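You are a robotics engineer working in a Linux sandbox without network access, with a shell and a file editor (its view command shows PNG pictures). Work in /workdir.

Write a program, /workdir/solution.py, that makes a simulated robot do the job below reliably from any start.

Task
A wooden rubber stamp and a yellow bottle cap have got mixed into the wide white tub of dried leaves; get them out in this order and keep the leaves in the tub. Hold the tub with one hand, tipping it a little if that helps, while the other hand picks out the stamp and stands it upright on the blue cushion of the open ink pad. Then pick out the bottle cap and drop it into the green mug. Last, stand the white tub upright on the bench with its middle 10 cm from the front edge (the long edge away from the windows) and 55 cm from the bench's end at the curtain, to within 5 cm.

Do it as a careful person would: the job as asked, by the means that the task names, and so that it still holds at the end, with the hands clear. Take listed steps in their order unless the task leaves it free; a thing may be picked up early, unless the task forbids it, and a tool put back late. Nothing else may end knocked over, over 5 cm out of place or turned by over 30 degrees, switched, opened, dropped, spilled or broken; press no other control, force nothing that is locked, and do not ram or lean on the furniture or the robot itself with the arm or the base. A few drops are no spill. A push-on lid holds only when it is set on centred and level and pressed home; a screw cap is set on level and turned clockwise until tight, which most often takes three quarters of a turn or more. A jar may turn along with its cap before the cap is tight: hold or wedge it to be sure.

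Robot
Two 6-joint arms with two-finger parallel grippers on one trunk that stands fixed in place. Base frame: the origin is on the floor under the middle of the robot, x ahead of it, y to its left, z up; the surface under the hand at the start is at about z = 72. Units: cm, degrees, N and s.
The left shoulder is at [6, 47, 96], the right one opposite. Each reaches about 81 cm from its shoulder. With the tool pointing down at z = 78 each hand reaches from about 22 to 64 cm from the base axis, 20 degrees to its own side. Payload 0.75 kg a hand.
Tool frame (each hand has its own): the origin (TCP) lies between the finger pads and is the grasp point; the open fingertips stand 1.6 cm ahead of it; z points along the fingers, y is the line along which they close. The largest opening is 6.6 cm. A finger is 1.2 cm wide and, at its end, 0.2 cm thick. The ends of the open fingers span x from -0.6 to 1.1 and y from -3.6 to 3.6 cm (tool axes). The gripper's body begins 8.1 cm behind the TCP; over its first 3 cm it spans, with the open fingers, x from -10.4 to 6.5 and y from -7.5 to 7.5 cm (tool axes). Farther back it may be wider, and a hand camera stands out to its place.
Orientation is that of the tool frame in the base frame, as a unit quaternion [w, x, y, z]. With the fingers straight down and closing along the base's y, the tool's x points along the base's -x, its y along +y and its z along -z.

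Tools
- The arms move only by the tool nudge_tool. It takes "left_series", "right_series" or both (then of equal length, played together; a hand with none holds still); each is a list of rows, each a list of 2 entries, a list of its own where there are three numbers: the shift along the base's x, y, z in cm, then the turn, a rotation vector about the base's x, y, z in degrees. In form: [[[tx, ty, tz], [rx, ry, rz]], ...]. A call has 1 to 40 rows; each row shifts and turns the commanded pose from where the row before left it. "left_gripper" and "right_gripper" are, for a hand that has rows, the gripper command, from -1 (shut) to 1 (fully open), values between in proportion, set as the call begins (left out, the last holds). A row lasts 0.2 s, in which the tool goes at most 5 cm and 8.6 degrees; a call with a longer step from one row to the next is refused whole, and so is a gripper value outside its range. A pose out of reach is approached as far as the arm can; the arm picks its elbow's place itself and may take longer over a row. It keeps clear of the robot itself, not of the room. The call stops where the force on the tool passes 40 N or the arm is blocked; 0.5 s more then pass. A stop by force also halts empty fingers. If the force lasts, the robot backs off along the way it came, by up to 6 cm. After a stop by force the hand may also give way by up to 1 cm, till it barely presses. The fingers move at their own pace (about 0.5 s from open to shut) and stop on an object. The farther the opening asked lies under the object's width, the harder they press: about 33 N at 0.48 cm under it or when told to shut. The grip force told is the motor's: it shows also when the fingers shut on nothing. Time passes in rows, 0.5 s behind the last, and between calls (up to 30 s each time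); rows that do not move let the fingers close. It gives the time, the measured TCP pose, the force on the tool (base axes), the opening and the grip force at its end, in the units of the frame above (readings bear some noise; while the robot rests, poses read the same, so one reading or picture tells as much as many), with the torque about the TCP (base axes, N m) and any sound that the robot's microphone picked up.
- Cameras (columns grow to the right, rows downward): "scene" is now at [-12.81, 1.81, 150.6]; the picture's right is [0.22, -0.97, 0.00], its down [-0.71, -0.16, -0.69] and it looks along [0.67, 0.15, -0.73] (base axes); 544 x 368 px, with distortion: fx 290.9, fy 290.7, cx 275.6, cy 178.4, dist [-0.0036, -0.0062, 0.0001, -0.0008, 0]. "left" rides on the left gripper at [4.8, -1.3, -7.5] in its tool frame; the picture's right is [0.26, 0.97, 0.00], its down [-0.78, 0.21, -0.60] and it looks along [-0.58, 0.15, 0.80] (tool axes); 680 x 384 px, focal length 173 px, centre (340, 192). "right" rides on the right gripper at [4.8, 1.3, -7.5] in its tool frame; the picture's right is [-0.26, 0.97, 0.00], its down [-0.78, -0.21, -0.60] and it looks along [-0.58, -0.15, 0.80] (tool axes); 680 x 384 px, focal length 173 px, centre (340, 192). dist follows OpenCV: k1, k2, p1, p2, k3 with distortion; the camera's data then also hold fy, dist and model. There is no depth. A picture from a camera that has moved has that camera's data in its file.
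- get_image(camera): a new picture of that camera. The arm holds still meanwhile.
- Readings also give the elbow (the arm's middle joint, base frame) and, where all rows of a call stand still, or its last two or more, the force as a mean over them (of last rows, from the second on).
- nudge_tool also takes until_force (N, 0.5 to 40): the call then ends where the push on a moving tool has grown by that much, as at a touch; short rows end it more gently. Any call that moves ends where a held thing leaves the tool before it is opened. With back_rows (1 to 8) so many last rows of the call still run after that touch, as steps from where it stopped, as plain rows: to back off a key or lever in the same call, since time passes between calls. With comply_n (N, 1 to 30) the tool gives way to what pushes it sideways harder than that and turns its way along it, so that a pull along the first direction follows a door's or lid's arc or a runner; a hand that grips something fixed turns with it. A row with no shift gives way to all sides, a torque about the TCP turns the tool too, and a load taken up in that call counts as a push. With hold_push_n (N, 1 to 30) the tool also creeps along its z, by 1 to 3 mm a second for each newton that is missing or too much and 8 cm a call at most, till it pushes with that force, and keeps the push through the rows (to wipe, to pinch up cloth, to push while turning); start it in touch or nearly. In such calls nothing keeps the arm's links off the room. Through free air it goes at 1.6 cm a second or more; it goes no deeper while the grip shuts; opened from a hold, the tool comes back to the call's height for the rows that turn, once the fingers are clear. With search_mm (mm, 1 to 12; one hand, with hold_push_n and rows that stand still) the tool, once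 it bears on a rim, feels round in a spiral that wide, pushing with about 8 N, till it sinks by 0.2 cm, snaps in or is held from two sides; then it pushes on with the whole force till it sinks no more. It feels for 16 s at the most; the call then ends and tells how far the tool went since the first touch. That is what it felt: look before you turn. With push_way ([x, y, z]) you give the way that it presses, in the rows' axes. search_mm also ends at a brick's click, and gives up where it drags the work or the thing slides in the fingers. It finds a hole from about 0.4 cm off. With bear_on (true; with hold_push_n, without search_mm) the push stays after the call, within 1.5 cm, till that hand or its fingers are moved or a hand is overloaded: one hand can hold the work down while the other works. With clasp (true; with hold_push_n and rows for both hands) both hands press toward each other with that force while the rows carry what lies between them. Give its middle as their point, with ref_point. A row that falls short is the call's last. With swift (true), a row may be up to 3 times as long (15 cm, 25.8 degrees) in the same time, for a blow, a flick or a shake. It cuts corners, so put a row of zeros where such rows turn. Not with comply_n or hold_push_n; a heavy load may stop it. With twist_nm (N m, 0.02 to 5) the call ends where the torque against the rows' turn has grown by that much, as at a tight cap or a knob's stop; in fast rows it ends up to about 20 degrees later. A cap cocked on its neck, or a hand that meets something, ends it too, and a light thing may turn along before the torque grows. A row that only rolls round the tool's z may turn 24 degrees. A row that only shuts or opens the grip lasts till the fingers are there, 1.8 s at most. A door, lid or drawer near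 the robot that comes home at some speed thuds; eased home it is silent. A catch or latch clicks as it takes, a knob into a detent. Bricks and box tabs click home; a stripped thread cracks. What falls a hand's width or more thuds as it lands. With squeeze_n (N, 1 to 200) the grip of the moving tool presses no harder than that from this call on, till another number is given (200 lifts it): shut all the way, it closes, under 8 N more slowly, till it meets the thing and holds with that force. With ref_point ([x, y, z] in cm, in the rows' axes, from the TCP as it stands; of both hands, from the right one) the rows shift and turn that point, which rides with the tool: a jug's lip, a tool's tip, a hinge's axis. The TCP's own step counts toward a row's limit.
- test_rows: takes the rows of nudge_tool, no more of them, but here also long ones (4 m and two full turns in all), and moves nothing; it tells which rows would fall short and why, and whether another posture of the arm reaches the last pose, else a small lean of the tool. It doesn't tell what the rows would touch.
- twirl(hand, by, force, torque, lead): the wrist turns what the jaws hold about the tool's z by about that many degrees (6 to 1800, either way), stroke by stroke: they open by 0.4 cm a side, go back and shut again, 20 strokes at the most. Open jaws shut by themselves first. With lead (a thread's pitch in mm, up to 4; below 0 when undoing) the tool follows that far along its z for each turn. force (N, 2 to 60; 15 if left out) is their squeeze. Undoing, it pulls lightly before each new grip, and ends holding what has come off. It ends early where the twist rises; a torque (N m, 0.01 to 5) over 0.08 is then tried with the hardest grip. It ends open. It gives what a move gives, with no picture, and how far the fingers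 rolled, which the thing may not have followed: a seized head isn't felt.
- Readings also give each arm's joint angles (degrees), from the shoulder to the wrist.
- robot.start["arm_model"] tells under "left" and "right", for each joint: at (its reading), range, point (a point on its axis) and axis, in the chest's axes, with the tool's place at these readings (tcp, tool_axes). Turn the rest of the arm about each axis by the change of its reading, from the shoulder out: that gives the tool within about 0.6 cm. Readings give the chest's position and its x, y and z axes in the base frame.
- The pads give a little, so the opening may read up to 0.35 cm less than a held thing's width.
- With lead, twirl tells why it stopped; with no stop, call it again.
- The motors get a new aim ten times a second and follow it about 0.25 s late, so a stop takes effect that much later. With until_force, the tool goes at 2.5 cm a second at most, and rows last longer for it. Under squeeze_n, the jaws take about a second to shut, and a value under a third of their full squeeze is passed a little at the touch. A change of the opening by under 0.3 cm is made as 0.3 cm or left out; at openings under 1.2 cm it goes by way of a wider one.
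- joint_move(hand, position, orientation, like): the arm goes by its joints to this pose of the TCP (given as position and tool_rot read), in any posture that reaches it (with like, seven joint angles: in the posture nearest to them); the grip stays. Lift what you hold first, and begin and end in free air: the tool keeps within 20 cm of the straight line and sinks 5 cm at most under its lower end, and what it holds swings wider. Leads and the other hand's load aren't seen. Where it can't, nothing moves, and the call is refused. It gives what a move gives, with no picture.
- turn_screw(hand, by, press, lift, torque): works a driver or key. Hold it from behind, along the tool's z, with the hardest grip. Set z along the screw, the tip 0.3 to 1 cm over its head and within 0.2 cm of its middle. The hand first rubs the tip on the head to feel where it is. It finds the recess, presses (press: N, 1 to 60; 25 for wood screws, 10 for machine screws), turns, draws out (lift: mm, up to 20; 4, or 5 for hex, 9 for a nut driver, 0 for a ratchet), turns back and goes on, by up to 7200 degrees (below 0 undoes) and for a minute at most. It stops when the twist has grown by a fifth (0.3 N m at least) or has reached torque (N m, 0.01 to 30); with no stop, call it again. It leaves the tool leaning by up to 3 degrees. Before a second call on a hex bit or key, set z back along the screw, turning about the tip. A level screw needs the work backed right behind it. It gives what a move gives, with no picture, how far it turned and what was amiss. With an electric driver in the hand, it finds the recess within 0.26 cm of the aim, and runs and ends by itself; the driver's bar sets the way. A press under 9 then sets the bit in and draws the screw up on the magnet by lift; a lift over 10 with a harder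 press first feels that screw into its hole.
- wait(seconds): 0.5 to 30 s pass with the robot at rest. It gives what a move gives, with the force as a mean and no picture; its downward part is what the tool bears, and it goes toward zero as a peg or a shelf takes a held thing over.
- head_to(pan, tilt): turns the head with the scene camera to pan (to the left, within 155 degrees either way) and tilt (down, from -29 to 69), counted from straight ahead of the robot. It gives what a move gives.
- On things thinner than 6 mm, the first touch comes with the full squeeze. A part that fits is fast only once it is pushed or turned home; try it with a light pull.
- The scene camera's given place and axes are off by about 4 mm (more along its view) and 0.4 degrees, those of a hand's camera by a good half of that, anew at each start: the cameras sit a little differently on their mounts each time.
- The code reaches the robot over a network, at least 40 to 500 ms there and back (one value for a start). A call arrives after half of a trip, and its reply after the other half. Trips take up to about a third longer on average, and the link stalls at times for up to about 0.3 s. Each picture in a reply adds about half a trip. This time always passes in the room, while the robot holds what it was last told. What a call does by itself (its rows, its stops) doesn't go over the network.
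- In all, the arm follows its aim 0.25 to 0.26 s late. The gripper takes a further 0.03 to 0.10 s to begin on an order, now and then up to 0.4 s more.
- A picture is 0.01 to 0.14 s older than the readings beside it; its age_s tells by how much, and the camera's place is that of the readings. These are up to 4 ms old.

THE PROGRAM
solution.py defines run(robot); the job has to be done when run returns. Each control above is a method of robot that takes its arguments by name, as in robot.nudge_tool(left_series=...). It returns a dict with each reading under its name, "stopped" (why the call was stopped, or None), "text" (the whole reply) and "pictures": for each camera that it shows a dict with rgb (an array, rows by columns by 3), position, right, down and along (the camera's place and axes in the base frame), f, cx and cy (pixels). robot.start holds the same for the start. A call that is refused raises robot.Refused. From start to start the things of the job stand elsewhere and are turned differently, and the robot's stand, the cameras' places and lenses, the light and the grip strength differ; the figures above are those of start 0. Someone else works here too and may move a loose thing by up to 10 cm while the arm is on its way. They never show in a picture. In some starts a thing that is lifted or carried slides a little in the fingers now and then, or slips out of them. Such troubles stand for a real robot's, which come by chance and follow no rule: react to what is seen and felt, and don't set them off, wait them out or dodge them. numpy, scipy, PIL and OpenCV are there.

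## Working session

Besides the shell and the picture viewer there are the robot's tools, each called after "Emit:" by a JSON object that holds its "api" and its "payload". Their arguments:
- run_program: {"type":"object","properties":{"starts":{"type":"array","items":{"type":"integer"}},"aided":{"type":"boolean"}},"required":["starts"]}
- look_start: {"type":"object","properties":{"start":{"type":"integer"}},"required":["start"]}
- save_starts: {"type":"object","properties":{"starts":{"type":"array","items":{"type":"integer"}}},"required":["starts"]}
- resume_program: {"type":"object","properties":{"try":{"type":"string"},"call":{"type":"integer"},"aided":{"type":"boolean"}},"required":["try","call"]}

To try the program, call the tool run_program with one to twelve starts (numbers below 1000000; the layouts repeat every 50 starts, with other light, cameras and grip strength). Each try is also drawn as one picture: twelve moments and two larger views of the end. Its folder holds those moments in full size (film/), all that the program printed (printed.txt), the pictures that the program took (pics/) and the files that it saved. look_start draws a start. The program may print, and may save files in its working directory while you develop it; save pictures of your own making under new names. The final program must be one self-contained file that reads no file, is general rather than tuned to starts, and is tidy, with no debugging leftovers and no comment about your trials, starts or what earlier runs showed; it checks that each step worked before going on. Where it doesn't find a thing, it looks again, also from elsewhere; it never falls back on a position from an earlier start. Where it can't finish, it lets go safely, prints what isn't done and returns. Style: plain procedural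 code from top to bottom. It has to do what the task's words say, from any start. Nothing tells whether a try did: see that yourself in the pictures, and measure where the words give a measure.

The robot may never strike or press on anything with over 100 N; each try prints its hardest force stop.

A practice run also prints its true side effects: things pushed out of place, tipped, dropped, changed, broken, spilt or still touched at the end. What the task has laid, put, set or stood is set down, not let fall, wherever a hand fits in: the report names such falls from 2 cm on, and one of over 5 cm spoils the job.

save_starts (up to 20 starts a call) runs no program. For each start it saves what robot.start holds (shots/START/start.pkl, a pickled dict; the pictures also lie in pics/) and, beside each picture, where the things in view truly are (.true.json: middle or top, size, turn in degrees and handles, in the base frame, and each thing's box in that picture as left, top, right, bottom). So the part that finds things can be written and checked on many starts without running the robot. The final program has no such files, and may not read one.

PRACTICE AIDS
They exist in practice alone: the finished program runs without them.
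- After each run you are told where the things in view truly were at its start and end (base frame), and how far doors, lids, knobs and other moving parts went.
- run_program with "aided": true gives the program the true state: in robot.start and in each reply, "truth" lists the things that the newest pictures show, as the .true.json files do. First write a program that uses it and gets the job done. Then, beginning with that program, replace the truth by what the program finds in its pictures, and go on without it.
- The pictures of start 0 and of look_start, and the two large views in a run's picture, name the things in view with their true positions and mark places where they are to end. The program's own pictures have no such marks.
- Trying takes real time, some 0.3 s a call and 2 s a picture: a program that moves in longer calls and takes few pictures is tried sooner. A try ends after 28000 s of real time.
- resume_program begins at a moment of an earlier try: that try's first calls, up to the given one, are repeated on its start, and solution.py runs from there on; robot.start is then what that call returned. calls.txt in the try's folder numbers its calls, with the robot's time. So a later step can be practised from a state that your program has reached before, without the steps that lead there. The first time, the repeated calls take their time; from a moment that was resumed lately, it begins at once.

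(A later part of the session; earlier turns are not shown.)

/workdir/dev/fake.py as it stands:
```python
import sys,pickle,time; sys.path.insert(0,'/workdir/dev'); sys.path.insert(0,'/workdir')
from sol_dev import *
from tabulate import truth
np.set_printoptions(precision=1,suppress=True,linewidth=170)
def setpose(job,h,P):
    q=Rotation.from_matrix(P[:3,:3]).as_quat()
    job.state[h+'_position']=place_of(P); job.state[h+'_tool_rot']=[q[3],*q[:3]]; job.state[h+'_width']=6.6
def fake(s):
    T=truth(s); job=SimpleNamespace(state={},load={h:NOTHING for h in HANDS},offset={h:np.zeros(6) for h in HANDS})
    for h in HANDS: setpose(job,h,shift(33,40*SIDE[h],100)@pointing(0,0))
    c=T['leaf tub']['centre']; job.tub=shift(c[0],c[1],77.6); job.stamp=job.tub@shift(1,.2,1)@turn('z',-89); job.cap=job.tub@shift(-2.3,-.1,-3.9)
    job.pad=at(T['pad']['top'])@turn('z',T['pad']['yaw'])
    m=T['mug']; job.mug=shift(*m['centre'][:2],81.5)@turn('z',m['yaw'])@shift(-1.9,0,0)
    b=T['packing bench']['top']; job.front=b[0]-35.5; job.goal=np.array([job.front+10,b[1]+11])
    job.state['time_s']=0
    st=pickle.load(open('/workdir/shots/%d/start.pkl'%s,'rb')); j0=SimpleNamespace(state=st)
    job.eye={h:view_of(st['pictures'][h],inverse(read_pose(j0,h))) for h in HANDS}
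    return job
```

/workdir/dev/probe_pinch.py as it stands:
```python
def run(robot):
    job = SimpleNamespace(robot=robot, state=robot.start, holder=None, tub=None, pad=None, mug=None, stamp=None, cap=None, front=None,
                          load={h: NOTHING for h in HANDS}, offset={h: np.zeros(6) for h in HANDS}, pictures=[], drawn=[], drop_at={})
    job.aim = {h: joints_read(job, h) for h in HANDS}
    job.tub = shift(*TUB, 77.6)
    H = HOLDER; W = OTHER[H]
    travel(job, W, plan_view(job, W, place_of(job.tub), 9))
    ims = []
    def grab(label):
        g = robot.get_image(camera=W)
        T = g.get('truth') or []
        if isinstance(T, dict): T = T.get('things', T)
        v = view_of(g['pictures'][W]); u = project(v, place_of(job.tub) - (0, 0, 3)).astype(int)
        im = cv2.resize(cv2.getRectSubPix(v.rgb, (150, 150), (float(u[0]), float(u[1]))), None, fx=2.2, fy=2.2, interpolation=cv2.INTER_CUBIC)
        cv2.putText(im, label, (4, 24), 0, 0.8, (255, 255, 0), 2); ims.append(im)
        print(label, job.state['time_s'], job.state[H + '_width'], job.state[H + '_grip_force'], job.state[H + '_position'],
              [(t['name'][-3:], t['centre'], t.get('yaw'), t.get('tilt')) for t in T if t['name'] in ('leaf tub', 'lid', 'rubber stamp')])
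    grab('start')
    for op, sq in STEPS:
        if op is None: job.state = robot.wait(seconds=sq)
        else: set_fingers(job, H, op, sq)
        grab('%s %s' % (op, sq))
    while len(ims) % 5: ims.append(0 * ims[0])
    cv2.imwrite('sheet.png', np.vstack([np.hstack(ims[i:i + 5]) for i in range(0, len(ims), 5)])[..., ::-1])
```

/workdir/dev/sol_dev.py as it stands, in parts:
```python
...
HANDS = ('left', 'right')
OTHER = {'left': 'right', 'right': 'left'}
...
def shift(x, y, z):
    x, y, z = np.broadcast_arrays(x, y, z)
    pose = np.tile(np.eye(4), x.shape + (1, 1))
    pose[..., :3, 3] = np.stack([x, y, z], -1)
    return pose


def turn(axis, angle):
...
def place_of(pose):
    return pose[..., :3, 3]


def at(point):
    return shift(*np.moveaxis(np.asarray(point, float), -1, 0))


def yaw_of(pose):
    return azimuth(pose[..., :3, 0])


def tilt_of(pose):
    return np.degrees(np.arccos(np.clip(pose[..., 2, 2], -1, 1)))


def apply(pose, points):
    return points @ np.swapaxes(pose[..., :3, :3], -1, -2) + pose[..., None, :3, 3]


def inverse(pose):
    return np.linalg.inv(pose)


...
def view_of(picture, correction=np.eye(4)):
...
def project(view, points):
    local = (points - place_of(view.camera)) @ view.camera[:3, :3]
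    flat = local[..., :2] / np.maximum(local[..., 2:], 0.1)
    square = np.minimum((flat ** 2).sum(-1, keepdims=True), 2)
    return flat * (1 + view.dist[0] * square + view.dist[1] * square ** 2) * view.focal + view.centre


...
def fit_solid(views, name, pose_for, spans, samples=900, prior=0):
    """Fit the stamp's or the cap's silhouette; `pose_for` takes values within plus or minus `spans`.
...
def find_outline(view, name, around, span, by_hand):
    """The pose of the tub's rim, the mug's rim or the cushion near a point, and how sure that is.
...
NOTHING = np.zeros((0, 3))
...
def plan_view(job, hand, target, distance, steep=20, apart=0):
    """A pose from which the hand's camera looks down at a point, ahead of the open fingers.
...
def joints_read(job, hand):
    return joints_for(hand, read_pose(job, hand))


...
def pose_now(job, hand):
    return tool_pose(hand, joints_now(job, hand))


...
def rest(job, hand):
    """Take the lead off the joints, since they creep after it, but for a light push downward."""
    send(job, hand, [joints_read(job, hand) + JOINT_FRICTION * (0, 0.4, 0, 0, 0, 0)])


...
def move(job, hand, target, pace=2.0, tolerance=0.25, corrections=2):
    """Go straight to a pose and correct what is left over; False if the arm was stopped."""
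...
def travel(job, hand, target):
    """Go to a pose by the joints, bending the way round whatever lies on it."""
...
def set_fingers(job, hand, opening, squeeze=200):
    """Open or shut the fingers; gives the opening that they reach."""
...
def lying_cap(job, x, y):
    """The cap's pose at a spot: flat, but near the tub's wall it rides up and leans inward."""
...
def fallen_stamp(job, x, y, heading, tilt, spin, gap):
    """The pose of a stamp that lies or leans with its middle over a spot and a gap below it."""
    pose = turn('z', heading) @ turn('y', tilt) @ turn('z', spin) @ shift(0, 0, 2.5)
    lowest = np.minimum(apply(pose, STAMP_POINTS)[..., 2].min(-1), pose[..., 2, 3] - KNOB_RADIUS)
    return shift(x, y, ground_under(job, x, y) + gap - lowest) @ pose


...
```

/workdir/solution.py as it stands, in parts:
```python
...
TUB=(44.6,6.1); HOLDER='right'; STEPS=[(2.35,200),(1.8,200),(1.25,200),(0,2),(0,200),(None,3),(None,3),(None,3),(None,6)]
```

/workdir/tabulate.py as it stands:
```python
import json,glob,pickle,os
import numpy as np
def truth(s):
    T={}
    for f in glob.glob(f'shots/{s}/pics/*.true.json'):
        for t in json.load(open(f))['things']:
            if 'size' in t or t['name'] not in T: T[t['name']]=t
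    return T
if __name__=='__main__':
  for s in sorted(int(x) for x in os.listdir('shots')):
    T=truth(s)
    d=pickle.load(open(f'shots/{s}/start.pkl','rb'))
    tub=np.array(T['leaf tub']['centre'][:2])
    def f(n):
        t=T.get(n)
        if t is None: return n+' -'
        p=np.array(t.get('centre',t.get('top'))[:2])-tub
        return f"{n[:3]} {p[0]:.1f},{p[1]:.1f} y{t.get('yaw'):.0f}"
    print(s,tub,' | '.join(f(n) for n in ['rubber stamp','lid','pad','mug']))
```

Emit:
{"api": "resume_program", "payload": {"try": "033_start30", "call": 23, "aided": true}}

```text
start 30: the program ran to its end; ended at 70 s after 22 calls; force stops 0; side effects: leaf tub is still touched; picture: runs/034_start30/film.png
truly, at the start (base frame, cm): leaf tub middle [44.6, 6.1, 74.8], turned -90.0 degrees; rubber stamp middle [45.6, 6.3, 76.3], turned -89.0 degrees; pad top [49.4, 33.2, 73.4], turned 154.0 degrees; lid middle [42.3, 6.0, 73.0], turned -90.0 degrees; mug middle [47.4, -21.3, 76.7], turned -29.0 degrees; packing bench top [58.5, -6.0, 72.0], turned -90.0 degrees; ink pad middle [47.8, 29.9, 72.8], turned 154.0 degrees; crimping iron jaw middle [60.1, 10.7, 73.5], turned to 16.0 degrees (shut 16.0, open 0.0); unsealed tea bag middle [59.9, 26.3, 72.5], its own corners [[62.1, 30.3, 72.6], [56.7, 29.6, 72.6], [57.7, 22.7, 72.5], [63.1, 23.4, 72.5]], 100% lying open; mini crimping iron middle [63.2, 8.8, 73.5], turned 93.0 degrees
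truly, at the end (base frame, cm): leaf tub middle [44.3, 8.0, 74.9], turned -72.0 degrees; rubber stamp middle [45.4, 8.5, 76.4], turned -70.0 degrees; pad top [49.4, 33.2, 73.4], turned 154.0 degrees; lid middle [43.3, 4.4, 74.4], turned 19.0 degrees; mug middle [47.4, -21.3, 76.7], turned -29.0 degrees; packing bench top [58.5, -6.0, 72.0], turned -90.0 degrees; crimping iron jaw middle [60.1, 10.7, 73.5], turned to 16.0 degrees (shut 16.0, open 0.0); dried leaf middle [57.4, 17.6, 72.4], turned 45.0 degrees; dried leaf middle [58.6, 18.8, 72.4], turned 8.0 degrees; crimping iron switch middle [63.9, 6.9, 74.7], slid to 0.7 (shut 0.0, open 0.7); mini crimping iron middle [63.2, 8.8, 73.5], turned 93.0 degrees; scale power key middle [67.6, 6.8, 73.7], slid to -0.0 (shut 0.0, open 0.2); unsealed tea bag middle [59.9, 26.3, 72.5], its own corners [[62.1, 30.3, 72.6], [56.7, 29.6, 72.6], [57.7, 22.7, 72.5], [63.1, 23.4, 72.5]], 100% lying open; scale tare key middle [68.7, 6.7, 73.7], slid to -0.0 (shut 0.0, open 0.2); ink pad middle [47.8, 29.9, 72.8], turned 154.0 degrees; scale lid middle [70.8, 2.3, 73.9], turned to 180.0 degrees (shut 0.0, open 180.0)
truly, parts that move: crimping iron jaw turns from 16 (shut) to 0 (open) degrees: 16 at the start, 16 to 16 on the way, 16 at the end; scale lid turns from 0 (shut) to 180 (open) degrees: 180 at the start, 180 to 180 on the way, 180 at the end; scale power key slides from 0 (shut) to 2 (open) mm: -0 at the start, -0 to -0 on the way, -0 at the end; scale tare key slides from 0 (shut) to 2 (open) mm: -0 at the start, -0 to -0 on the way, -0 at the end; crimping iron switch slides from 0 (shut) to 7 (open) mm: 7 at the start, 7 to 7 on the way, 7 at the end
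start 45.9 2.8 0.1 [38.61, 5.89, 77.42] [('tub', [44.6, 6.1, 74.8], -90.0, 0), ('amp', [45.6, 6.3, 76.3], -89.0, 0), ('lid', [42.3, 6.0, 73.0], -90.0, 0)]
2.35 200 47.0 2.3 0.1 [38.64, 5.88, 77.38] [('tub', [44.6, 6.1, 74.8], -90.0, 0), ('amp', [45.6, 6.3, 76.3], -89.0, 0), ('lid', [42.3, 6.0, 73.0], -90.0, 0)]
1.8 200 48.3 1.8 0.1 [38.63, 5.77, 77.34] [('tub', [44.6, 6.1, 74.8], -90.0, 0), ('amp', [45.6, 6.3, 76.3], -89.0, 0), ('lid', [42.3, 6.0, 73.0], -90.0, 0)]
1.25 200 49.5 1.2 0.1 [38.63, 5.77, 77.35] [('tub', [44.3, 6.2, 74.8], -89.0, 0), ('amp', [45.4, 6.3, 76.3], -88.0, 0), ('lid', [41.2, 4.0, 74.9], -34.0, 106)]
0 2 51.2 0.62 3.5 [38.69, 5.85, 77.4] [('tub', [44.3, 7.8, 74.9], -72.0, 0), ('amp', [45.4, 8.3, 76.3], -70.0, 0), ('lid', [42.7, 4.5, 74.5], -3.0, 100)]
0 200 52.3 0.56 25.1 [38.65, 5.88, 77.43] [('tub', [44.2, 7.9, 74.9], -72.0, 1), ('amp', [45.3, 8.4, 76.3], -70.0, 1), ('lid', [42.8, 4.5, 74.5], 1.0, 101)]
None 3 56.0 0.56 25.2 [38.69, 5.93, 77.48] [('tub', [44.2, 7.9, 74.9], -72.0, 1), ('amp', [45.4, 8.4, 76.3], -70.0, 1), ('lid', [43.2, 4.4, 74.6], 1.0, 97)]
None 3 59.6 0.56 24.8 [38.71, 5.97, 77.5] [('tub', [44.3, 7.9, 74.9], -72.0, 1), ('amp', [45.4, 8.4, 76.4], -70.0, 1), ('lid', [43.2, 4.4, 74.5], 10.0, 100)]
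None 3 63.3 0.56 24.7 [38.73, 5.99, 77.51] [('tub', [44.3, 8.0, 74.9], -72.0, 1), ('amp', [45.4, 8.5, 76.4], -70.0, 1), ('lid', [43.3, 4.4, 74.5], 14.0, 100)]
None 6 70.0 0.56 24.8 [38.74, 6.01, 77.51] [('tub', [44.3, 8.0, 74.9], -72.0, 1), ('amp', [45.4, 8.5, 76.4], -70.0, 1), ('lid', [43.3, 4.4, 74.4], 20.0, 102)]
```

View /workdir/runs/034_start30/sheet.png

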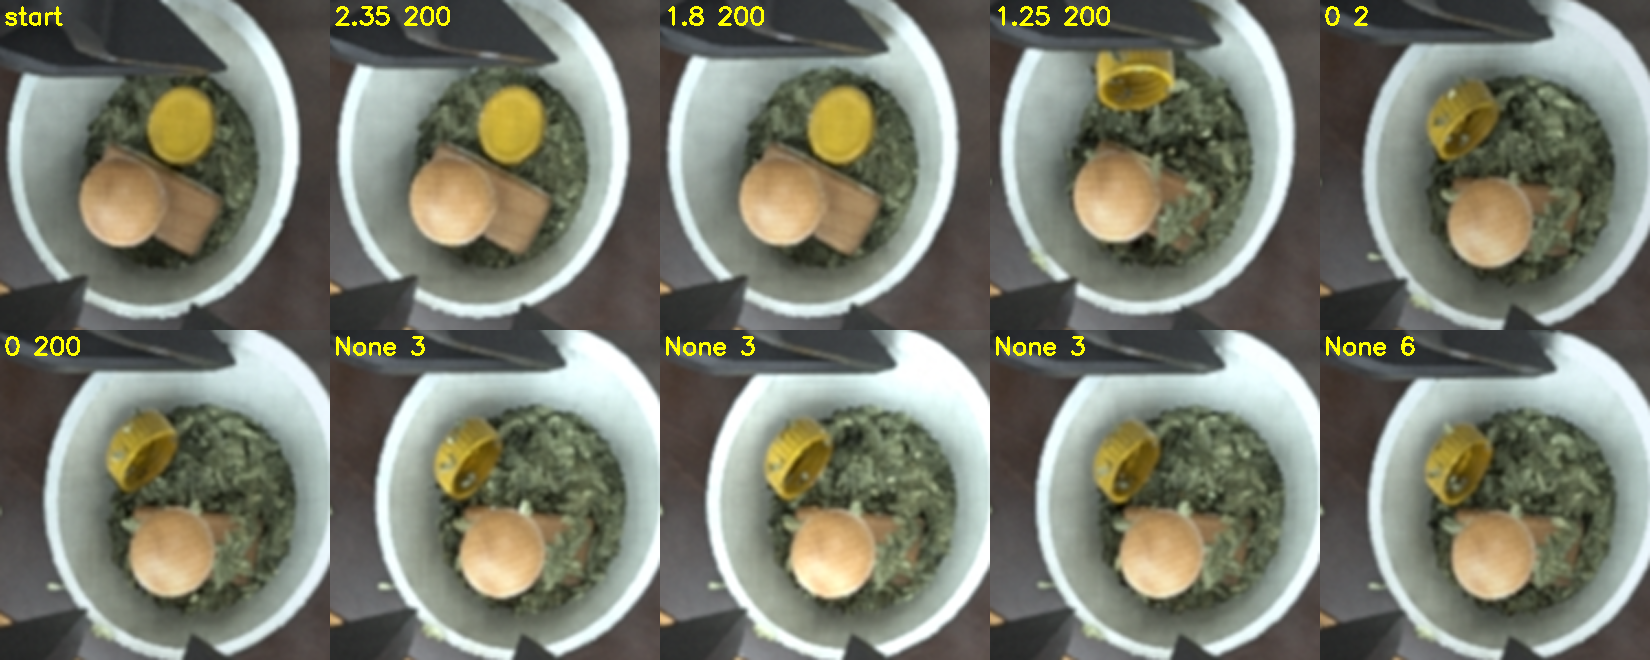

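```bash
cd /workdir && cat > dev/t21.py <<'EOF'
import glob,re,sys,numpy as np
rows=[]
for run in sorted(sum([glob.glob('/workdir/runs/%s_*'%a) for a in sys.argv[1:]],[])):
    L=open(run+'/log.txt').read().split('\n'); cur=None
    for l in L:
        w=l.replace('[',' ').replace(']',' ').split()
        if len(w)<3: continue
        if w[1]=='pinch': cur=dict(where=float(w[2]),lean=float(w[3]),flip=round(float(w[4])),w=[])
        elif cur and w[1]=='fingers' and w[3]=='0': cur['w'].append(float(w[5])); cur['hand']=w[2]
        elif cur and w[1]=='width': cur=None
        elif cur and w[1]=='see' and w[3]=='tub':
            cur['d']=np.array([float(v) for v in w[6:9]]); cur['run']=run[-12:]; rows.append(cur); cur=None
for r in sorted(rows,key=lambda r:abs(r['lean'])):
    print(r['run'],r['hand'][0],'lean %.0f flip %d'%(r['lean'],r['flip']),'where %.0f'%r['where'],'d',r['d'],'|d| %.1f'%np.hypot(*r['d'][:2]),r['w'])
EOF
python dev/t21.py 023 028 033
```

```text
/028_start23 r lean 1 flip 1 where -118 d [-0.12  0.37 -0.13] |d| 0.4 [0.07, 0.07]
/023_start20 r lean -30 flip 1 where -164 d [-0.22  1.49 -0.06] |d| 1.5 [0.43]
/028_start23 r lean -31 flip 1 where -162 d [-0.27  0.42  0.06] |d| 0.5 [0.59, 0.53]
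/033_start27 r lean -32 flip 1 where -141 d [-0.1   0.33  0.16] |d| 0.3 [0.57, 0.48]
/033_start30 r lean -35 flip 1 where -167 d [-0.4   1.87  0.12] |d| 1.9 [0.64, 0.62]
/028_start21 r lean -36 flip 1 where -166 d [-0.22  0.24  0.12] |d| 0.3 [0.49, 0.42]
/033_start26 r lean -37 flip 1 where -128 d [-0.51  0.37 -0.01] |d| 0.6 [0.48, 0.4]
/028_start22 r lean -38 flip 0 where -160 d [-0.56  1.04 -0.33] |d| 1.2 [0.4, 0.32]
/028_start24 r lean -38 flip 1 where -146 d [-0.25  0.92 -0.18] |d| 1.0 [0.53, 0.47]
/023_start10 l lean 38 flip 0 where -156 d [-0.26 -0.61  0.14] |d| 0.7 [0.4]
/023_start12 r lean -38 flip 0 where -155 d [-0.31  0.91 -0.57] |d| 1.0 [0.37]
/033_start28 r lean -39 flip 1 where -136 d [-0.19  0.19 -0.17] |d| 0.3 [0.41, 0.37]
/033_start30 l lean -39 flip 0 where -134 d [1.65 0.8  0.33] |d| 1.8 [0.48, 0.4]
/028_start22 r lean -40 flip 1 where -133 d [-0.37  0.11 -0.08] |d| 0.4 [0.36, 0.36]
/023_start19 r lean 41 flip 1 where -112 d [ 0.25  0.1  -0.33] |d| 0.3 [0.32]
/028_start25 r lean 41 flip 0 where -84 d [ 0.3   0.88 -0.6 ] |d| 0.9 [0.51, 0.41]
/028_start23 r lean -41 flip 1 where -164 d [0.05 0.66 0.04] |d| 0.7 [0.66, 0.53]
/028_start23 l lean -44 flip 0 where -105 d [ 0.61 -1.9   0.2 ] |d| 2.0 [0.59, 0.53]
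/033_start26 l lean -45 flip 0 where 20 d [0.7  0.01 0.25] |d| 0.7 [0.63, 0.53]
/028_start25 r lean -45 flip 0 where -170 d [-0.11  1.07 -0.33] |d| 1.1 [0.54, 0.48]
/023_start11 r lean -45 flip 0 where -163 d [-0.5   0.9  -0.27] |d| 1.0 [0.4]
/033_start31 r lean 46 flip 0 where -102 d [ 0.86 -0.    0.01] |d| 0.9 [0.59, 0.56]
/023_start18 r lean -47 flip 1 where -166 d [ 0.35  0.94 -0.  ] |d| 1.0 [0.42]
/033_start31 l lean -48 flip 0 where 138 d [1.74 0.07 0.34] |d| 1.7 [0.5, 0.4]
/023_start18 l lean -49 flip 0 where 56 d [ 0.61 -0.72  0.14] |d| 0.9 [0.53]
/028_start21 r lean 50 flip 0 where -77 d [0.3  0.13 0.1 ] |d| 0.3 [0.55, 0.45]
/033_start29 r lean -50 flip 1 where -168 d [ 0.06  1.17 -0.47] |d| 1.2 [0.71, 0.71]
/023_start10 r lean -51 flip 1 where -166 d [-0.13  0.93 -0.1 ] |d| 0.9 [0.65]
/033_start27 l lean -51 flip 1 where 140 d [ 0.75 -0.31 -0.36] |d| 0.8 [0.48, 0.4]
/023_start19 l lean -52 flip 1 where 41 d [-0.25  0.06 -0.23] |d| 0.3 [0.51]
/033_start29 l lean -52 flip 1 where 148 d [ 1.27 -0.47 -0.23] |d| 1.4 [0.6, 0.56]
/023_start10 l lean -52 flip 0 where 135 d [ 0.76 -0.38  0.01] |d| 0.8 [0.54]
/023_start11 l lean -53 flip 0 where -185 d [ 1.11 -0.68 -0.03] |d| 1.3 [0.43]
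/028_start23 l lean -54 flip 0 where -196 d [ 0.5  -1.37  0.07] |d| 1.5 [0.49, 0.38]
/023_start12 l lean -55 flip 0 where 10 d [ 0.48 -1.52  0.07] |d| 1.6 [0.4]
/023_start20 l lean -55 flip 0 where 46 d [ 0.64 -1.68 -0.11] |d| 1.8 [0.59]
/028_start22 l lean -55 flip 0 where 165 d [ 1.41 -0.34  0.01] |d| 1.5 [0.68, 0.68]
/023_start19 l lean -56 flip 0 where 160 d [ 0.52 -0.77 -0.12] |d| 0.9 [0.39]
/033_start28 l lean -57 flip 0 where 30 d [ 0.38 -1.91 -0.37] |d| 1.9 [0.65, 0.54]
```

```bash
cd /workdir && python - <<'EOF'
s=open('dev/probe_pinch.py').read()
s=s.replace("        if op is None: job.state = robot.wait(seconds=sq)\n","        if op is None: job.state = robot.wait(seconds=sq)\n        elif op == 'm': job.state = robot.nudge_tool(**{H + '_series': [[[sq * 0.05 * -0.97, sq * 0.05 * -0.22, 0], [0, 0, 0]]] * 8})\n")
open('dev/probe_pinch.py','w').write(s)
EOF
cat dev/sol_dev.py dev/probe_pinch.py > solution.py; echo "TUB=(44.6,6.1); HOLDER='right'; STEPS=[(1.8,200),('m',1),('m',1),('m',1),('m',1),('m',-2),(1.25,200),(0,2),(0,200)]" >> solution.py
```

```text
(no output)
```

Emit:
{"api": "resume_program", "payload": {"try": "033_start30", "call": 23, "aided": true}}

```text
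start 30: the program ran to its end; ended at 63 s after 22 calls; force stops 0; side effects: leaf tub is still touched; picture: runs/035_start30/film.png
truly, at the start (base frame, cm): leaf tub middle [44.6, 6.1, 74.8], turned -90.0 degrees; rubber stamp middle [45.6, 6.3, 76.3], turned -89.0 degrees; pad top [49.4, 33.2, 73.4], turned 154.0 degrees; lid middle [42.3, 6.0, 73.0], turned -90.0 degrees; mug middle [47.4, -21.3, 76.7], turned -29.0 degrees; packing bench top [58.5, -6.0, 72.0], turned -90.0 degrees; ink pad middle [47.8, 29.9, 72.8], turned 154.0 degrees; crimping iron jaw middle [60.1, 10.7, 73.5], turned to 16.0 degrees (shut 16.0, open 0.0); unsealed tea bag middle [59.9, 26.3, 72.5], its own corners [[62.1, 30.3, 72.6], [56.7, 29.6, 72.6], [57.7, 22.7, 72.5], [63.1, 23.4, 72.5]], 100% lying open; mini crimping iron middle [63.2, 8.8, 73.5], turned 93.0 degrees
truly, at the end (base frame, cm): leaf tub middle [43.2, 7.2, 74.9], turned -80.0 degrees; rubber stamp middle [44.3, 7.7, 76.4], turned -75.0 degrees; pad top [49.4, 33.2, 73.4], turned 154.0 degrees; lid middle [41.0, 6.8, 73.2], turned -81.0 degrees; mug middle [47.4, -21.3, 76.7], turned -29.0 degrees; packing bench top [58.5, -6.0, 72.0], turned -90.0 degrees; crimping iron jaw middle [60.1, 10.7, 73.5], turned to 16.0 degrees (shut 16.0, open 0.0); dried leaf middle [57.4, 17.6, 72.4], turned 45.0 degrees; dried leaf middle [58.6, 18.8, 72.4], turned 8.0 degrees; mini crimping iron middle [63.2, 8.8, 73.5], turned 93.0 degrees; scale power key middle [67.6, 6.8, 73.7], slid to -0.0 (shut 0.0, open 0.2); unsealed tea bag middle [59.9, 26.3, 72.5], its own corners [[62.1, 30.3, 72.6], [56.7, 29.6, 72.6], [57.7, 22.7, 72.5], [63.1, 23.4, 72.5]], 100% lying open; scale tare key middle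 [68.7, 6.7, 73.7], slid to -0.0 (shut 0.0, open 0.2); ink pad middle [47.8, 29.9, 72.8], turned 154.0 degrees; scale lid middle [70.8, 2.3, 73.9], turned to 180.0 degrees (shut 0.0, open 180.0); pocket scale middle [71.4, 8.3, 73.2], turned -96.0 degrees
truly, parts that move: crimping iron jaw turns from 16 (shut) to 0 (open) degrees: 16 at the start, 16 to 16 on the way, 16 at the end; crimping iron switch slides from 0 (shut) to 7 (open) mm: 7 at the start, 7 to 7 on the way, 7 at the end; scale power key slides from 0 (shut) to 2 (open) mm: -0 at the start, -0 to -0 on the way, -0 at the end; scale lid turns from 0 (shut) to 180 (open) degrees: 180 at the start, 180 to 180 on the way, 180 at the end; scale tare key slides from 0 (shut) to 2 (open) mm: -0 at the start, -0 to -0 on the way, -0 at the end
start 45.9 2.8 0.1 [38.61, 5.89, 77.42] [('tub', [44.6, 6.1, 74.8], -90.0, 0), ('amp', [45.6, 6.3, 76.3], -89.0, 0), ('lid', [42.3, 6.0, 73.0], -90.0, 0)]
1.8 200 47.0 1.8 0.1 [38.64, 5.88, 77.38] [('tub', [44.6, 6.1, 74.8], -90.0, 0), ('amp', [45.6, 6.3, 76.3], -89.0, 0), ('lid', [42.3, 6.0, 73.0], -90.0, 0)]
m 1 49.3 1.8 0.0 [38.35, 5.8, 77.02] [('tub', [44.3, 6.2, 74.8], -89.0, 0), ('amp', [45.2, 6.5, 76.3], -87.0, 0), ('lid', [41.9, 6.1, 73.1], -88.0, 0)]
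m 1 51.5 1.8 0.8 [37.93, 5.61, 76.61] [('tub', [43.9, 6.3, 74.8], -88.0, 0), ('amp', [44.8, 6.6, 76.3], -87.0, 0), ('lid', [41.5, 6.2, 73.1], -90.0, 1)]
m 1 53.8 1.8 0.1 [37.47, 5.39, 76.09] [('tub', [43.4, 6.4, 74.8], -88.0, 0), ('amp', [44.3, 6.6, 76.3], -86.0, 0), ('lid', [41.0, 6.2, 73.1], -89.0, 1)]
m 1 56.1 1.82 0.6 [37.06, 5.19, 75.85] [('tub', [43.0, 6.3, 74.9], -87.0, 1), ('amp', [43.9, 6.6, 76.3], -86.0, 1), ('lid', [40.6, 6.2, 73.1], -89.0, 1)]
m -2 58.3 1.8 0.0 [37.49, 5.61, 76.69] [('tub', [42.9, 6.3, 74.8], -87.0, 0), ('amp', [43.8, 6.6, 76.3], -86.0, 0), ('lid', [40.5, 6.1, 73.1], -89.0, 1)]
1.25 200 59.4 1.2 0.2 [37.55, 5.58, 76.78] [('tub', [42.9, 6.3, 74.8], -87.0, 0), ('amp', [43.8, 6.6, 76.3], -86.0, 0), ('lid', [40.5, 6.1, 73.1], -89.0, 1)]
0 2 61.4 0.6 3.6 [37.69, 5.64, 76.88] [('tub', [43.2, 7.2, 74.9], -79.0, 1), ('amp', [44.3, 7.7, 76.3], -75.0, 1), ('lid', [41.0, 6.8, 73.2], -81.0, 0)]
0 200 62.5 0.52 25.8 [37.7, 5.66, 76.9] [('tub', [43.2, 7.2, 74.9], -80.0, 1), ('amp', [44.3, 7.7, 76.4], -75.0, 1), ('lid', [41.0, 6.8, 73.2], -81.0, 0)]
```

```bash
cd /workdir && cat > dev/probe_pinch2.py <<'EOF'

def run(robot):
    job = SimpleNamespace(robot=robot, state=robot.start, holder=None, tub=None, pad=None, mug=None, stamp=None, cap=None, front=None,
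                          load={h: NOTHING for h in HANDS}, offset={h: np.zeros(6) for h in HANDS}, pictures=[], drawn=[], drop_at={})
    job.aim = {h: joints_read(job, h) for h in HANDS}
    job.tub = shift(*TUB, 77.6)
    H = HOLDER; W = OTHER[H]
    home = pose_now(job, H)
    travel(job, W, plan_view(job, W, place_of(job.tub), 9))
    ims = []
    def grab(label):
        g = robot.get_image(camera=W)
        T = g.get('truth') or []
        if isinstance(T, dict): T = T.get('things', T)
        T = {t['name']: t for t in T}
        v = view_of(g['pictures'][W]); u = project(v, np.array(T['leaf tub']['centre'])).astype(int)
        im = cv2.resize(cv2.getRectSubPix(v.rgb, (150, 150), (float(u[0]), float(u[1]))), None, fx=1.7, fy=1.7, interpolation=cv2.INTER_CUBIC)
        cv2.putText(im, label, (4, 24), 0, 0.7, (255, 255, 0), 2); ims.append(im)
        tub = at(T['leaf tub']['centre']) @ turn('z', T['leaf tub']['yaw'])
        rel = (apply(inverse(tub), np.array([T['lid']['centre']]))[0].round(1), T['lid']['tilt']) if 'lid' in T else None
        return tub, rel
    tub0, rel = grab('start')
    for k, (name, off) in enumerate(TRIALS):
        tub, rel = grab('') if k == 0 else (tub, rel)
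        if k == 0: ims.pop()
        move(job, H, at(place_of(tub) - place_of(tub0)) @ home @ shift(0, off, 0), pace=0.4, tolerance=0.15)
        rest(job, H); t0 = job.state['time_s']
        for op, sq in VARIANTS[name]: set_fingers(job, H, op, sq)
        w = job.state[H + '_width'], job.state[H + '_grip_force'], round(job.state['time_s'] - t0, 1)
        old = tub
        tub, rel = grab(name)
        print(name, off, w, 'tub moved', (place_of(tub) - place_of(old)).round(1), 'lid', rel)
        set_fingers(job, H, 2.8)
        tub, rel2 = grab(''); ims.pop()
    while len(ims) % 6: ims.append(0 * ims[0])
    cv2.imwrite('sheet.png', np.vstack([np.hstack(ims[i:i + 6]) for i in range(0, len(ims), 6)])[..., ::-1])
VARIANTS = {'slow': [(0, 1)], 'slow2': [(0, 2)], 'softsteps': [(2.35, 1), (1.8, 1), (1.25, 1), (0, 1)], 'small': [(o, 200) for o in (2.5, 2.2, 1.9, 1.6, 1.3)] + [(0, 2)],
            'steps': [(2.35, 200), (1.8, 200), (1.25, 200), (0, 2)], 'fast': [(0, 200)]}
EOF
cat dev/sol_dev.py dev/probe_pinch2.py > solution.py; echo "TUB=(44.6,6.1); HOLDER='right'; TRIALS=[(n,o) for n in ('slow','softsteps','small','steps') for o in (0,.3,-.3,.6)]+[('fast',0)]" >> solution.py
```

```text
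(no output)
```

Emit:
{"api": "resume_program", "payload": {"try": "033_start30", "call": 23, "aided": true}}

```text
start 30: the program ran to its end; ended at 210 s after 174 calls; force stops 0; side effects: none; picture: runs/036_start30/film.png
truly, at the start (base frame, cm): leaf tub middle [44.6, 6.1, 74.8], turned -90.0 degrees; rubber stamp middle [45.6, 6.3, 76.3], turned -89.0 degrees; pad top [49.4, 33.2, 73.4], turned 154.0 degrees; lid middle [42.3, 6.0, 73.0], turned -90.0 degrees; mug middle [47.4, -21.3, 76.7], turned -29.0 degrees; packing bench top [58.5, -6.0, 72.0], turned -90.0 degrees; ink pad middle [47.8, 29.9, 72.8], turned 154.0 degrees; crimping iron jaw middle [60.1, 10.7, 73.5], turned to 16.0 degrees (shut 16.0, open 0.0); unsealed tea bag middle [59.9, 26.3, 72.5], its own corners [[62.1, 30.3, 72.6], [56.7, 29.6, 72.6], [57.7, 22.7, 72.5], [63.1, 23.4, 72.5]], 100% lying open; mini crimping iron middle [63.2, 8.8, 73.5], turned 93.0 degrees
truly, at the end (base frame, cm): leaf tub middle [40.0, 19.4, 74.8], turned 48.0 degrees; rubber stamp middle [39.3, 20.3, 76.3], turned 44.0 degrees; pad top [49.4, 33.2, 73.4], turned 154.0 degrees; lid middle [41.9, 17.0, 74.1], turned 14.0 degrees; mug middle [47.4, -21.3, 76.7], turned -29.0 degrees; packing bench top [58.5, -6.0, 72.0], turned -90.0 degrees; crimping iron jaw middle [60.1, 10.7, 73.5], turned to 16.0 degrees (shut 16.0, open 0.0); ink pad middle [47.8, 29.9, 72.8], turned 154.0 degrees; mini crimping iron middle [63.2, 8.8, 73.5], turned 93.0 degrees; scale power key middle [67.6, 6.8, 73.7], slid to -0.0 (shut 0.0, open 0.2); unsealed tea bag middle [59.9, 26.3, 72.5], its own corners [[62.1, 30.3, 72.6], [56.7, 29.6, 72.6], [57.7, 22.7, 72.5], [63.1, 23.4, 72.5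]], 100% lying open; scale lid middle [70.8, 2.3, 73.9], turned to 180.0 degrees (shut 0.0, open 180.0); pocket scale middle [71.4, 8.3, 73.2], turned -96.0 degrees; plastic spoon middle [76.9, 22.6, 73.0], turned 71.0 degrees; plastic plate middle [76.5, 26.0, 73.4], turned -90.0 degrees; leaf sack middle [72.7, -20.7, 90.8], turned -90.0 degrees
truly, parts that move: crimping iron jaw turns from 16 (shut) to 0 (open) degrees: 16 at the start, 16 to 16 on the way, 16 at the end; crimping iron switch slides from 0 (shut) to 7 (open) mm: 7 at the start, 7 to 7 on the way, 7 at the end; scale power key slides from 0 (shut) to 2 (open) mm: -0 at the start, -0 to -0 on the way, -0 at the end; scale lid turns from 0 (shut) to 180 (open) degrees: 180 at the start, 180 to 180 on the way, 180 at the end; scale tare key slides from 0 (shut) to 2 (open) mm: -0 at the start, -0 to -0 on the way, -0 at the end
slow 0 (0.62, 3.0, 2.9) tub moved [-0.5  1.6  0.1] lid (array([ 0.5, -2.5, -1.1]), 27)
slow 0.3 (0.52, 2.3, 2.8) tub moved [0.1 1.3 0.1] lid (array([ 1.4, -2.3, -0.8]), 44)
slow -0.3 (0.66, 12.5, 2.2) tub moved [-0.5  1.6  0.1] lid (array([ 2. , -1.9, -0.8]), 27)
slow 0.6 (0.48, 2.7, 2.9) tub moved [0.4 1.3 0.1] lid (array([ 1.7, -2.2, -0.9]), 31)
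softsteps 0 (0.68, 2.9, 5.5) tub moved [-0.4  2.1  0. ] lid (array([ 1.5, -2.4, -0.8]), 37)
softsteps 0.3 (0.52, 2.5, 5.5) tub moved [-0.1  1.2  0. ] lid (array([ 0.7, -2.7, -0.6]), 45)
softsteps -0.3 (0.64, 12.1, 4.7) tub moved [-0.8  1.5  0. ] lid (array([-0.4, -2.9, -0.4]), 33)
softsteps 0.6 (0.5, 2.9, 5.3) tub moved [-0.1  1.1  0. ] lid (array([-2.4, -1.7, -0.2]), 36)
small 0 (0.5, 1.7, 6.2) tub moved [-0.2 -0.1  0. ] lid (array([-1.8, -2.2, -0.6]), 31)
small 0.3 (0.52, 2.1, 6.2) tub moved [-0.1 -0.1  0.1] lid (array([-1.4, -2.5, -0.7]), 33)
small -0.3 (0.58, 3.7, 6.9) tub moved [-0.7  0.5  0. ] lid (array([-1.1, -2.7, -0.8]), 36)
small 0.6 (0.6, 2.5, 6.5) tub moved [-0.2  0.2  0. ] lid (array([-1.2, -2.6, -0.8]), 36)
steps 0 (0.6, 13.3, 4.8) tub moved [-0.1  0.5  0. ] lid (array([-1.2, -2.6, -0.8]), 40)
steps 0.3 (0.64, 3.4, 5.4) tub moved [-0.2  0.3  0. ] lid (array([-1. , -2.6, -0.9]), 40)
steps -0.3 (0.64, 11.9, 4.6) tub moved [-0.7  0.3  0. ] lid (array([-0.6, -2.9, -0.7]), 54)
steps 0.6 (0.62, 10.1, 4.7) tub moved [-0.1  0.1  0. ] lid (array([-0.6, -2.8, -0.7]), 54)
fast 0 (0.52, 24.8, 1.2) tub moved [-0.4 -0.2  0. ] lid (array([-0.5, -3. , -0.7]), 68)
```

View /workdir/runs/036_start30/sheet.png

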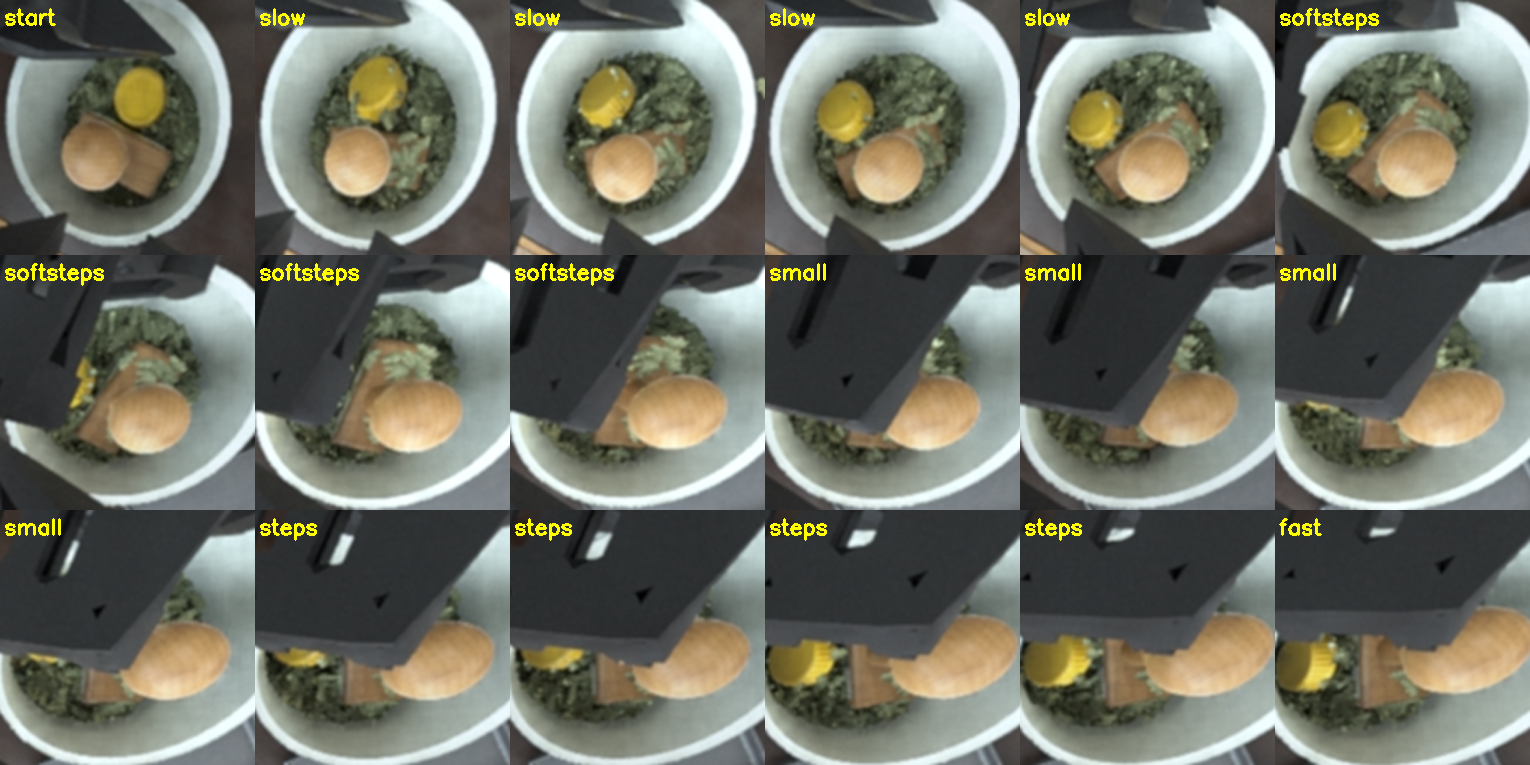

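View /workdir/runs/035_start30/sheet.png

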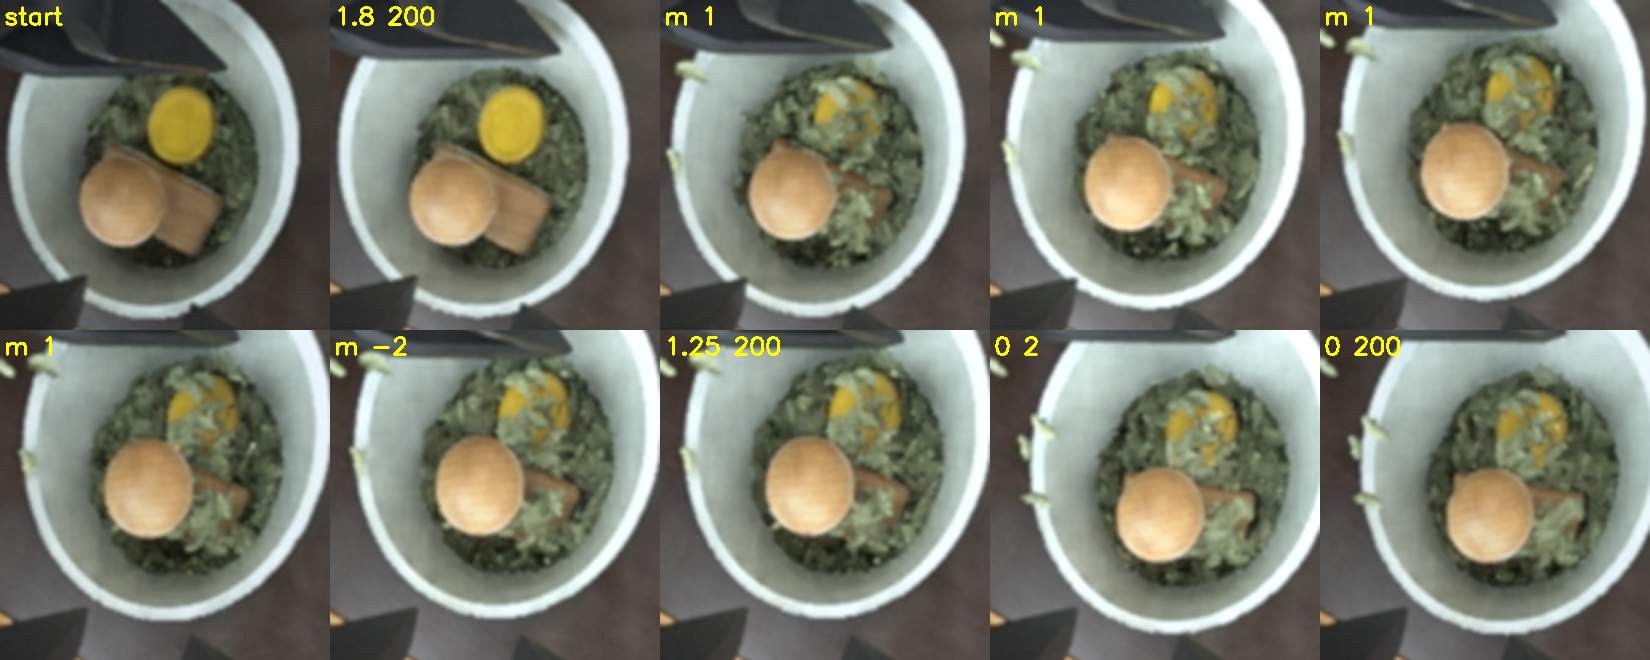

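```bash
cd /workdir && for f in runs/02[238]_*/log.txt runs/033_*/log.txt; do grep -h " cap \[.*from tub" $f | awk '{printf "%s ", $(NF-2)}'; echo -n "| "; done; echo; grep -h "refit cap" runs/02[238]_*/log.txt runs/033_*/log.txt | awk '{print $NF}' | sort -n | head -20 | tr '\n' ' '; echo; grep -h "refit stamp" runs/02[23]_*/log.txt runs/033_*/log.txt | awk '{print $NF}' | sort -n | head -20 | tr '\n' ' '; echo; ls runs/035_start30/pics | head -5; cat runs/035_start30/pics/*left.json | head -c 600
```

```text
| 0.96 0.97 0.95 0.97 | 0.88 0.90 0.89 | 0.64 0.67 | 0.83 0.85 | 0.80 0.83 0.83 0.83 | 0.82 0.72 0.73 0.80 | 0.95 0.98 0.99 0.99 | 0.74 0.95 0.97 | 0.77 0.77 | 0.52 0.82 0.84 | 0.83 0.70 0.79 | 0.98 0.99 0.99 0.98 | 0.80 0.81 0.95 0.94 0.93 0.94 | | 0.88 0.91 0.00 | 0.70 0.74 0.74 0.44 0.75 | | | 0.98 | 0.87 0.89 0.89 | 0.76 0.79 0.76 | 0.74 0.78 | 0.83 0.83 | 0.74 0.74 | 
0.45 0.59 0.60 0.60 0.61 0.62 0.64 0.65 0.69 0.70 0.71 0.72 0.72 0.72 0.72 0.73 0.74 0.74 0.74 0.77 
0.48 0.51 0.52 0.55 0.55 0.56 0.56 0.59 0.59 0.61 0.61 0.61 0.61 0.62 0.63 0.63 0.63 0.66 0.68 0.68 
035_left.json
035_left.png
037_left.json
037_left.png
040_left.json
{"position": [42.96, 10.52, 93.38], "right": [-0.3983, 0.8646, -0.3062], "down": [0.7549, 0.4987, 0.426], "along": [0.521, -0.0615, -0.8513], "f": 172.9, "cx": 340.0, "cy": 192.0, "age_s": 0.044}{"position": [42.97, 10.55, 93.41], "right": [-0.3982, 0.8646, -0.3064], "down": [0.7548, 0.4987, 0.4262], "along": [0.5212, -0.0616, -0.8512], "f": 172.9, "cx": 340.0, "cy": 192.0, "age_s": 0.042}{"position": [42.98, 10.59, 93.42], "right": [-0.3986, 0.8645, -0.306], "down": [0.7549, 0.4988, 0.4259], "along": [0.5209, -0.0612, -0.8514], "f": 172.9, "cx": 340.0, "cy": 192.0, "age_s": 0.034}{"position":
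```

```bash
cd /workdir && cat > dev/t22.py <<'EOF'
import sys,glob,json; sys.path.insert(0,'/workdir/dev')
from fake import *
import sol_dev
job=fake(30)
for run,caps in (('035',[(42.3,6),(42.3,6),(41.9,6.1),(41.5,6.2),(41,6.2),(40.6,6.2),(40.5,6.1),(40.5,6.1),(41,6.8),(41,6.8)]),):
  for f,c in zip(sorted(glob.glob('runs/%s_start30/pics/*_left.png'%run)),caps):
    p=json.load(open(f[:-3]+'json')); p['rgb']=cv2.imread(f)[...,::-1].copy(); v=view_of(p)
    tub,sh=find_outline(v,'tub',np.array([44,6.5]),3,True)
    job.tub=shift(*place_of(tub)[:2],77.6); v.camera=job.tub@inverse(tub@turn('z',-yaw_of(tub)))@v.camera
    s=place_of(job.tub)
    fit=fit_solid([v],'cap',lambda x,y: lying_cap(job,s[0]+x,s[1]+y),(4,4))
    st=fit_solid([v],'stamp',lambda x,y,yaw: shift(s[0]+x,s[1]+y,78.6)@turn('z',yaw),(3.5,3.5,90),1500)
    o=fit_solid([v],'stamp',lambda x,y,h,t,sp,g: fallen_stamp(job,s[0]+x,s[1]+y,h,t+55,sp,g+.3),(3.5,3.5,180,45,90,.3),6000)
    print(f[-12:],'cap',place_of(fit.pose)-s,'%.2f %.0f'%(fit.share,fit.score),'| stamp',place_of(st.pose)-s,'%.0f %.2f %.0f'%(yaw_of(st.pose),st.share,st.score),'| fallen %.0f %.2f %.0f'%(tilt_of(o.pose),o.share,o.score))
EOF
python dev/t22.py
```

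```text
035_left.png cap [-2.3 -0.1 -4.5] 0.95 367 | stamp [1.1 0.1 1. ] -89 0.95 699 | fallen 10 0.92 629
037_left.png cap [-2.3 -0.  -4.5] 0.96 365 | stamp [1.  0.1 1. ] -90 0.90 630 | fallen 10 0.87 571
040_left.png cap [-3.2 -0.3 -3.5] 0.26 -62 | stamp [0.8 0.2 1. ] -86 0.59 254 | fallen 10 0.58 225
042_left.png cap [-3.1 -0.1 -3.6] 0.34 -19 | stamp [0.8 0.1 1. ] -87 0.60 259 | fallen 10 0.58 221
044_left.png cap [-3.2 -0.1 -3.6] 0.36 -10 | stamp [0.9 0.2 1. ] -81 0.62 277 | fallen 10 0.61 248
047_left.png cap [-3.1 -0.3 -3.6] 0.33 -26 | stamp [0.8 0.2 1. ] -81 0.62 275 | fallen 10 0.60 240
049_left.png cap [-3.1 -0.2 -3.7] 0.35 -12 | stamp [0.9 0.2 1. ] -81 0.60 257 | fallen 10 0.59 228
051_left.png cap [-3.2 -0.2 -3.6] 0.36 -10 | stamp [0.9 0.2 1. ] -80 0.60 257 | fallen 10 0.59 229
054_left.png cap [-3.1 -0.6 -3.6] 0.33 -25 | stamp [1.2 0.3 1. ] -49 0.62 270 | fallen 10 0.60 238
056_left.png cap [-3.  -0.6 -3.6] 0.33 -27 | stamp [1.2 0.2 1. ] -50 0.61 260 | fallen 10 0.60 234
```

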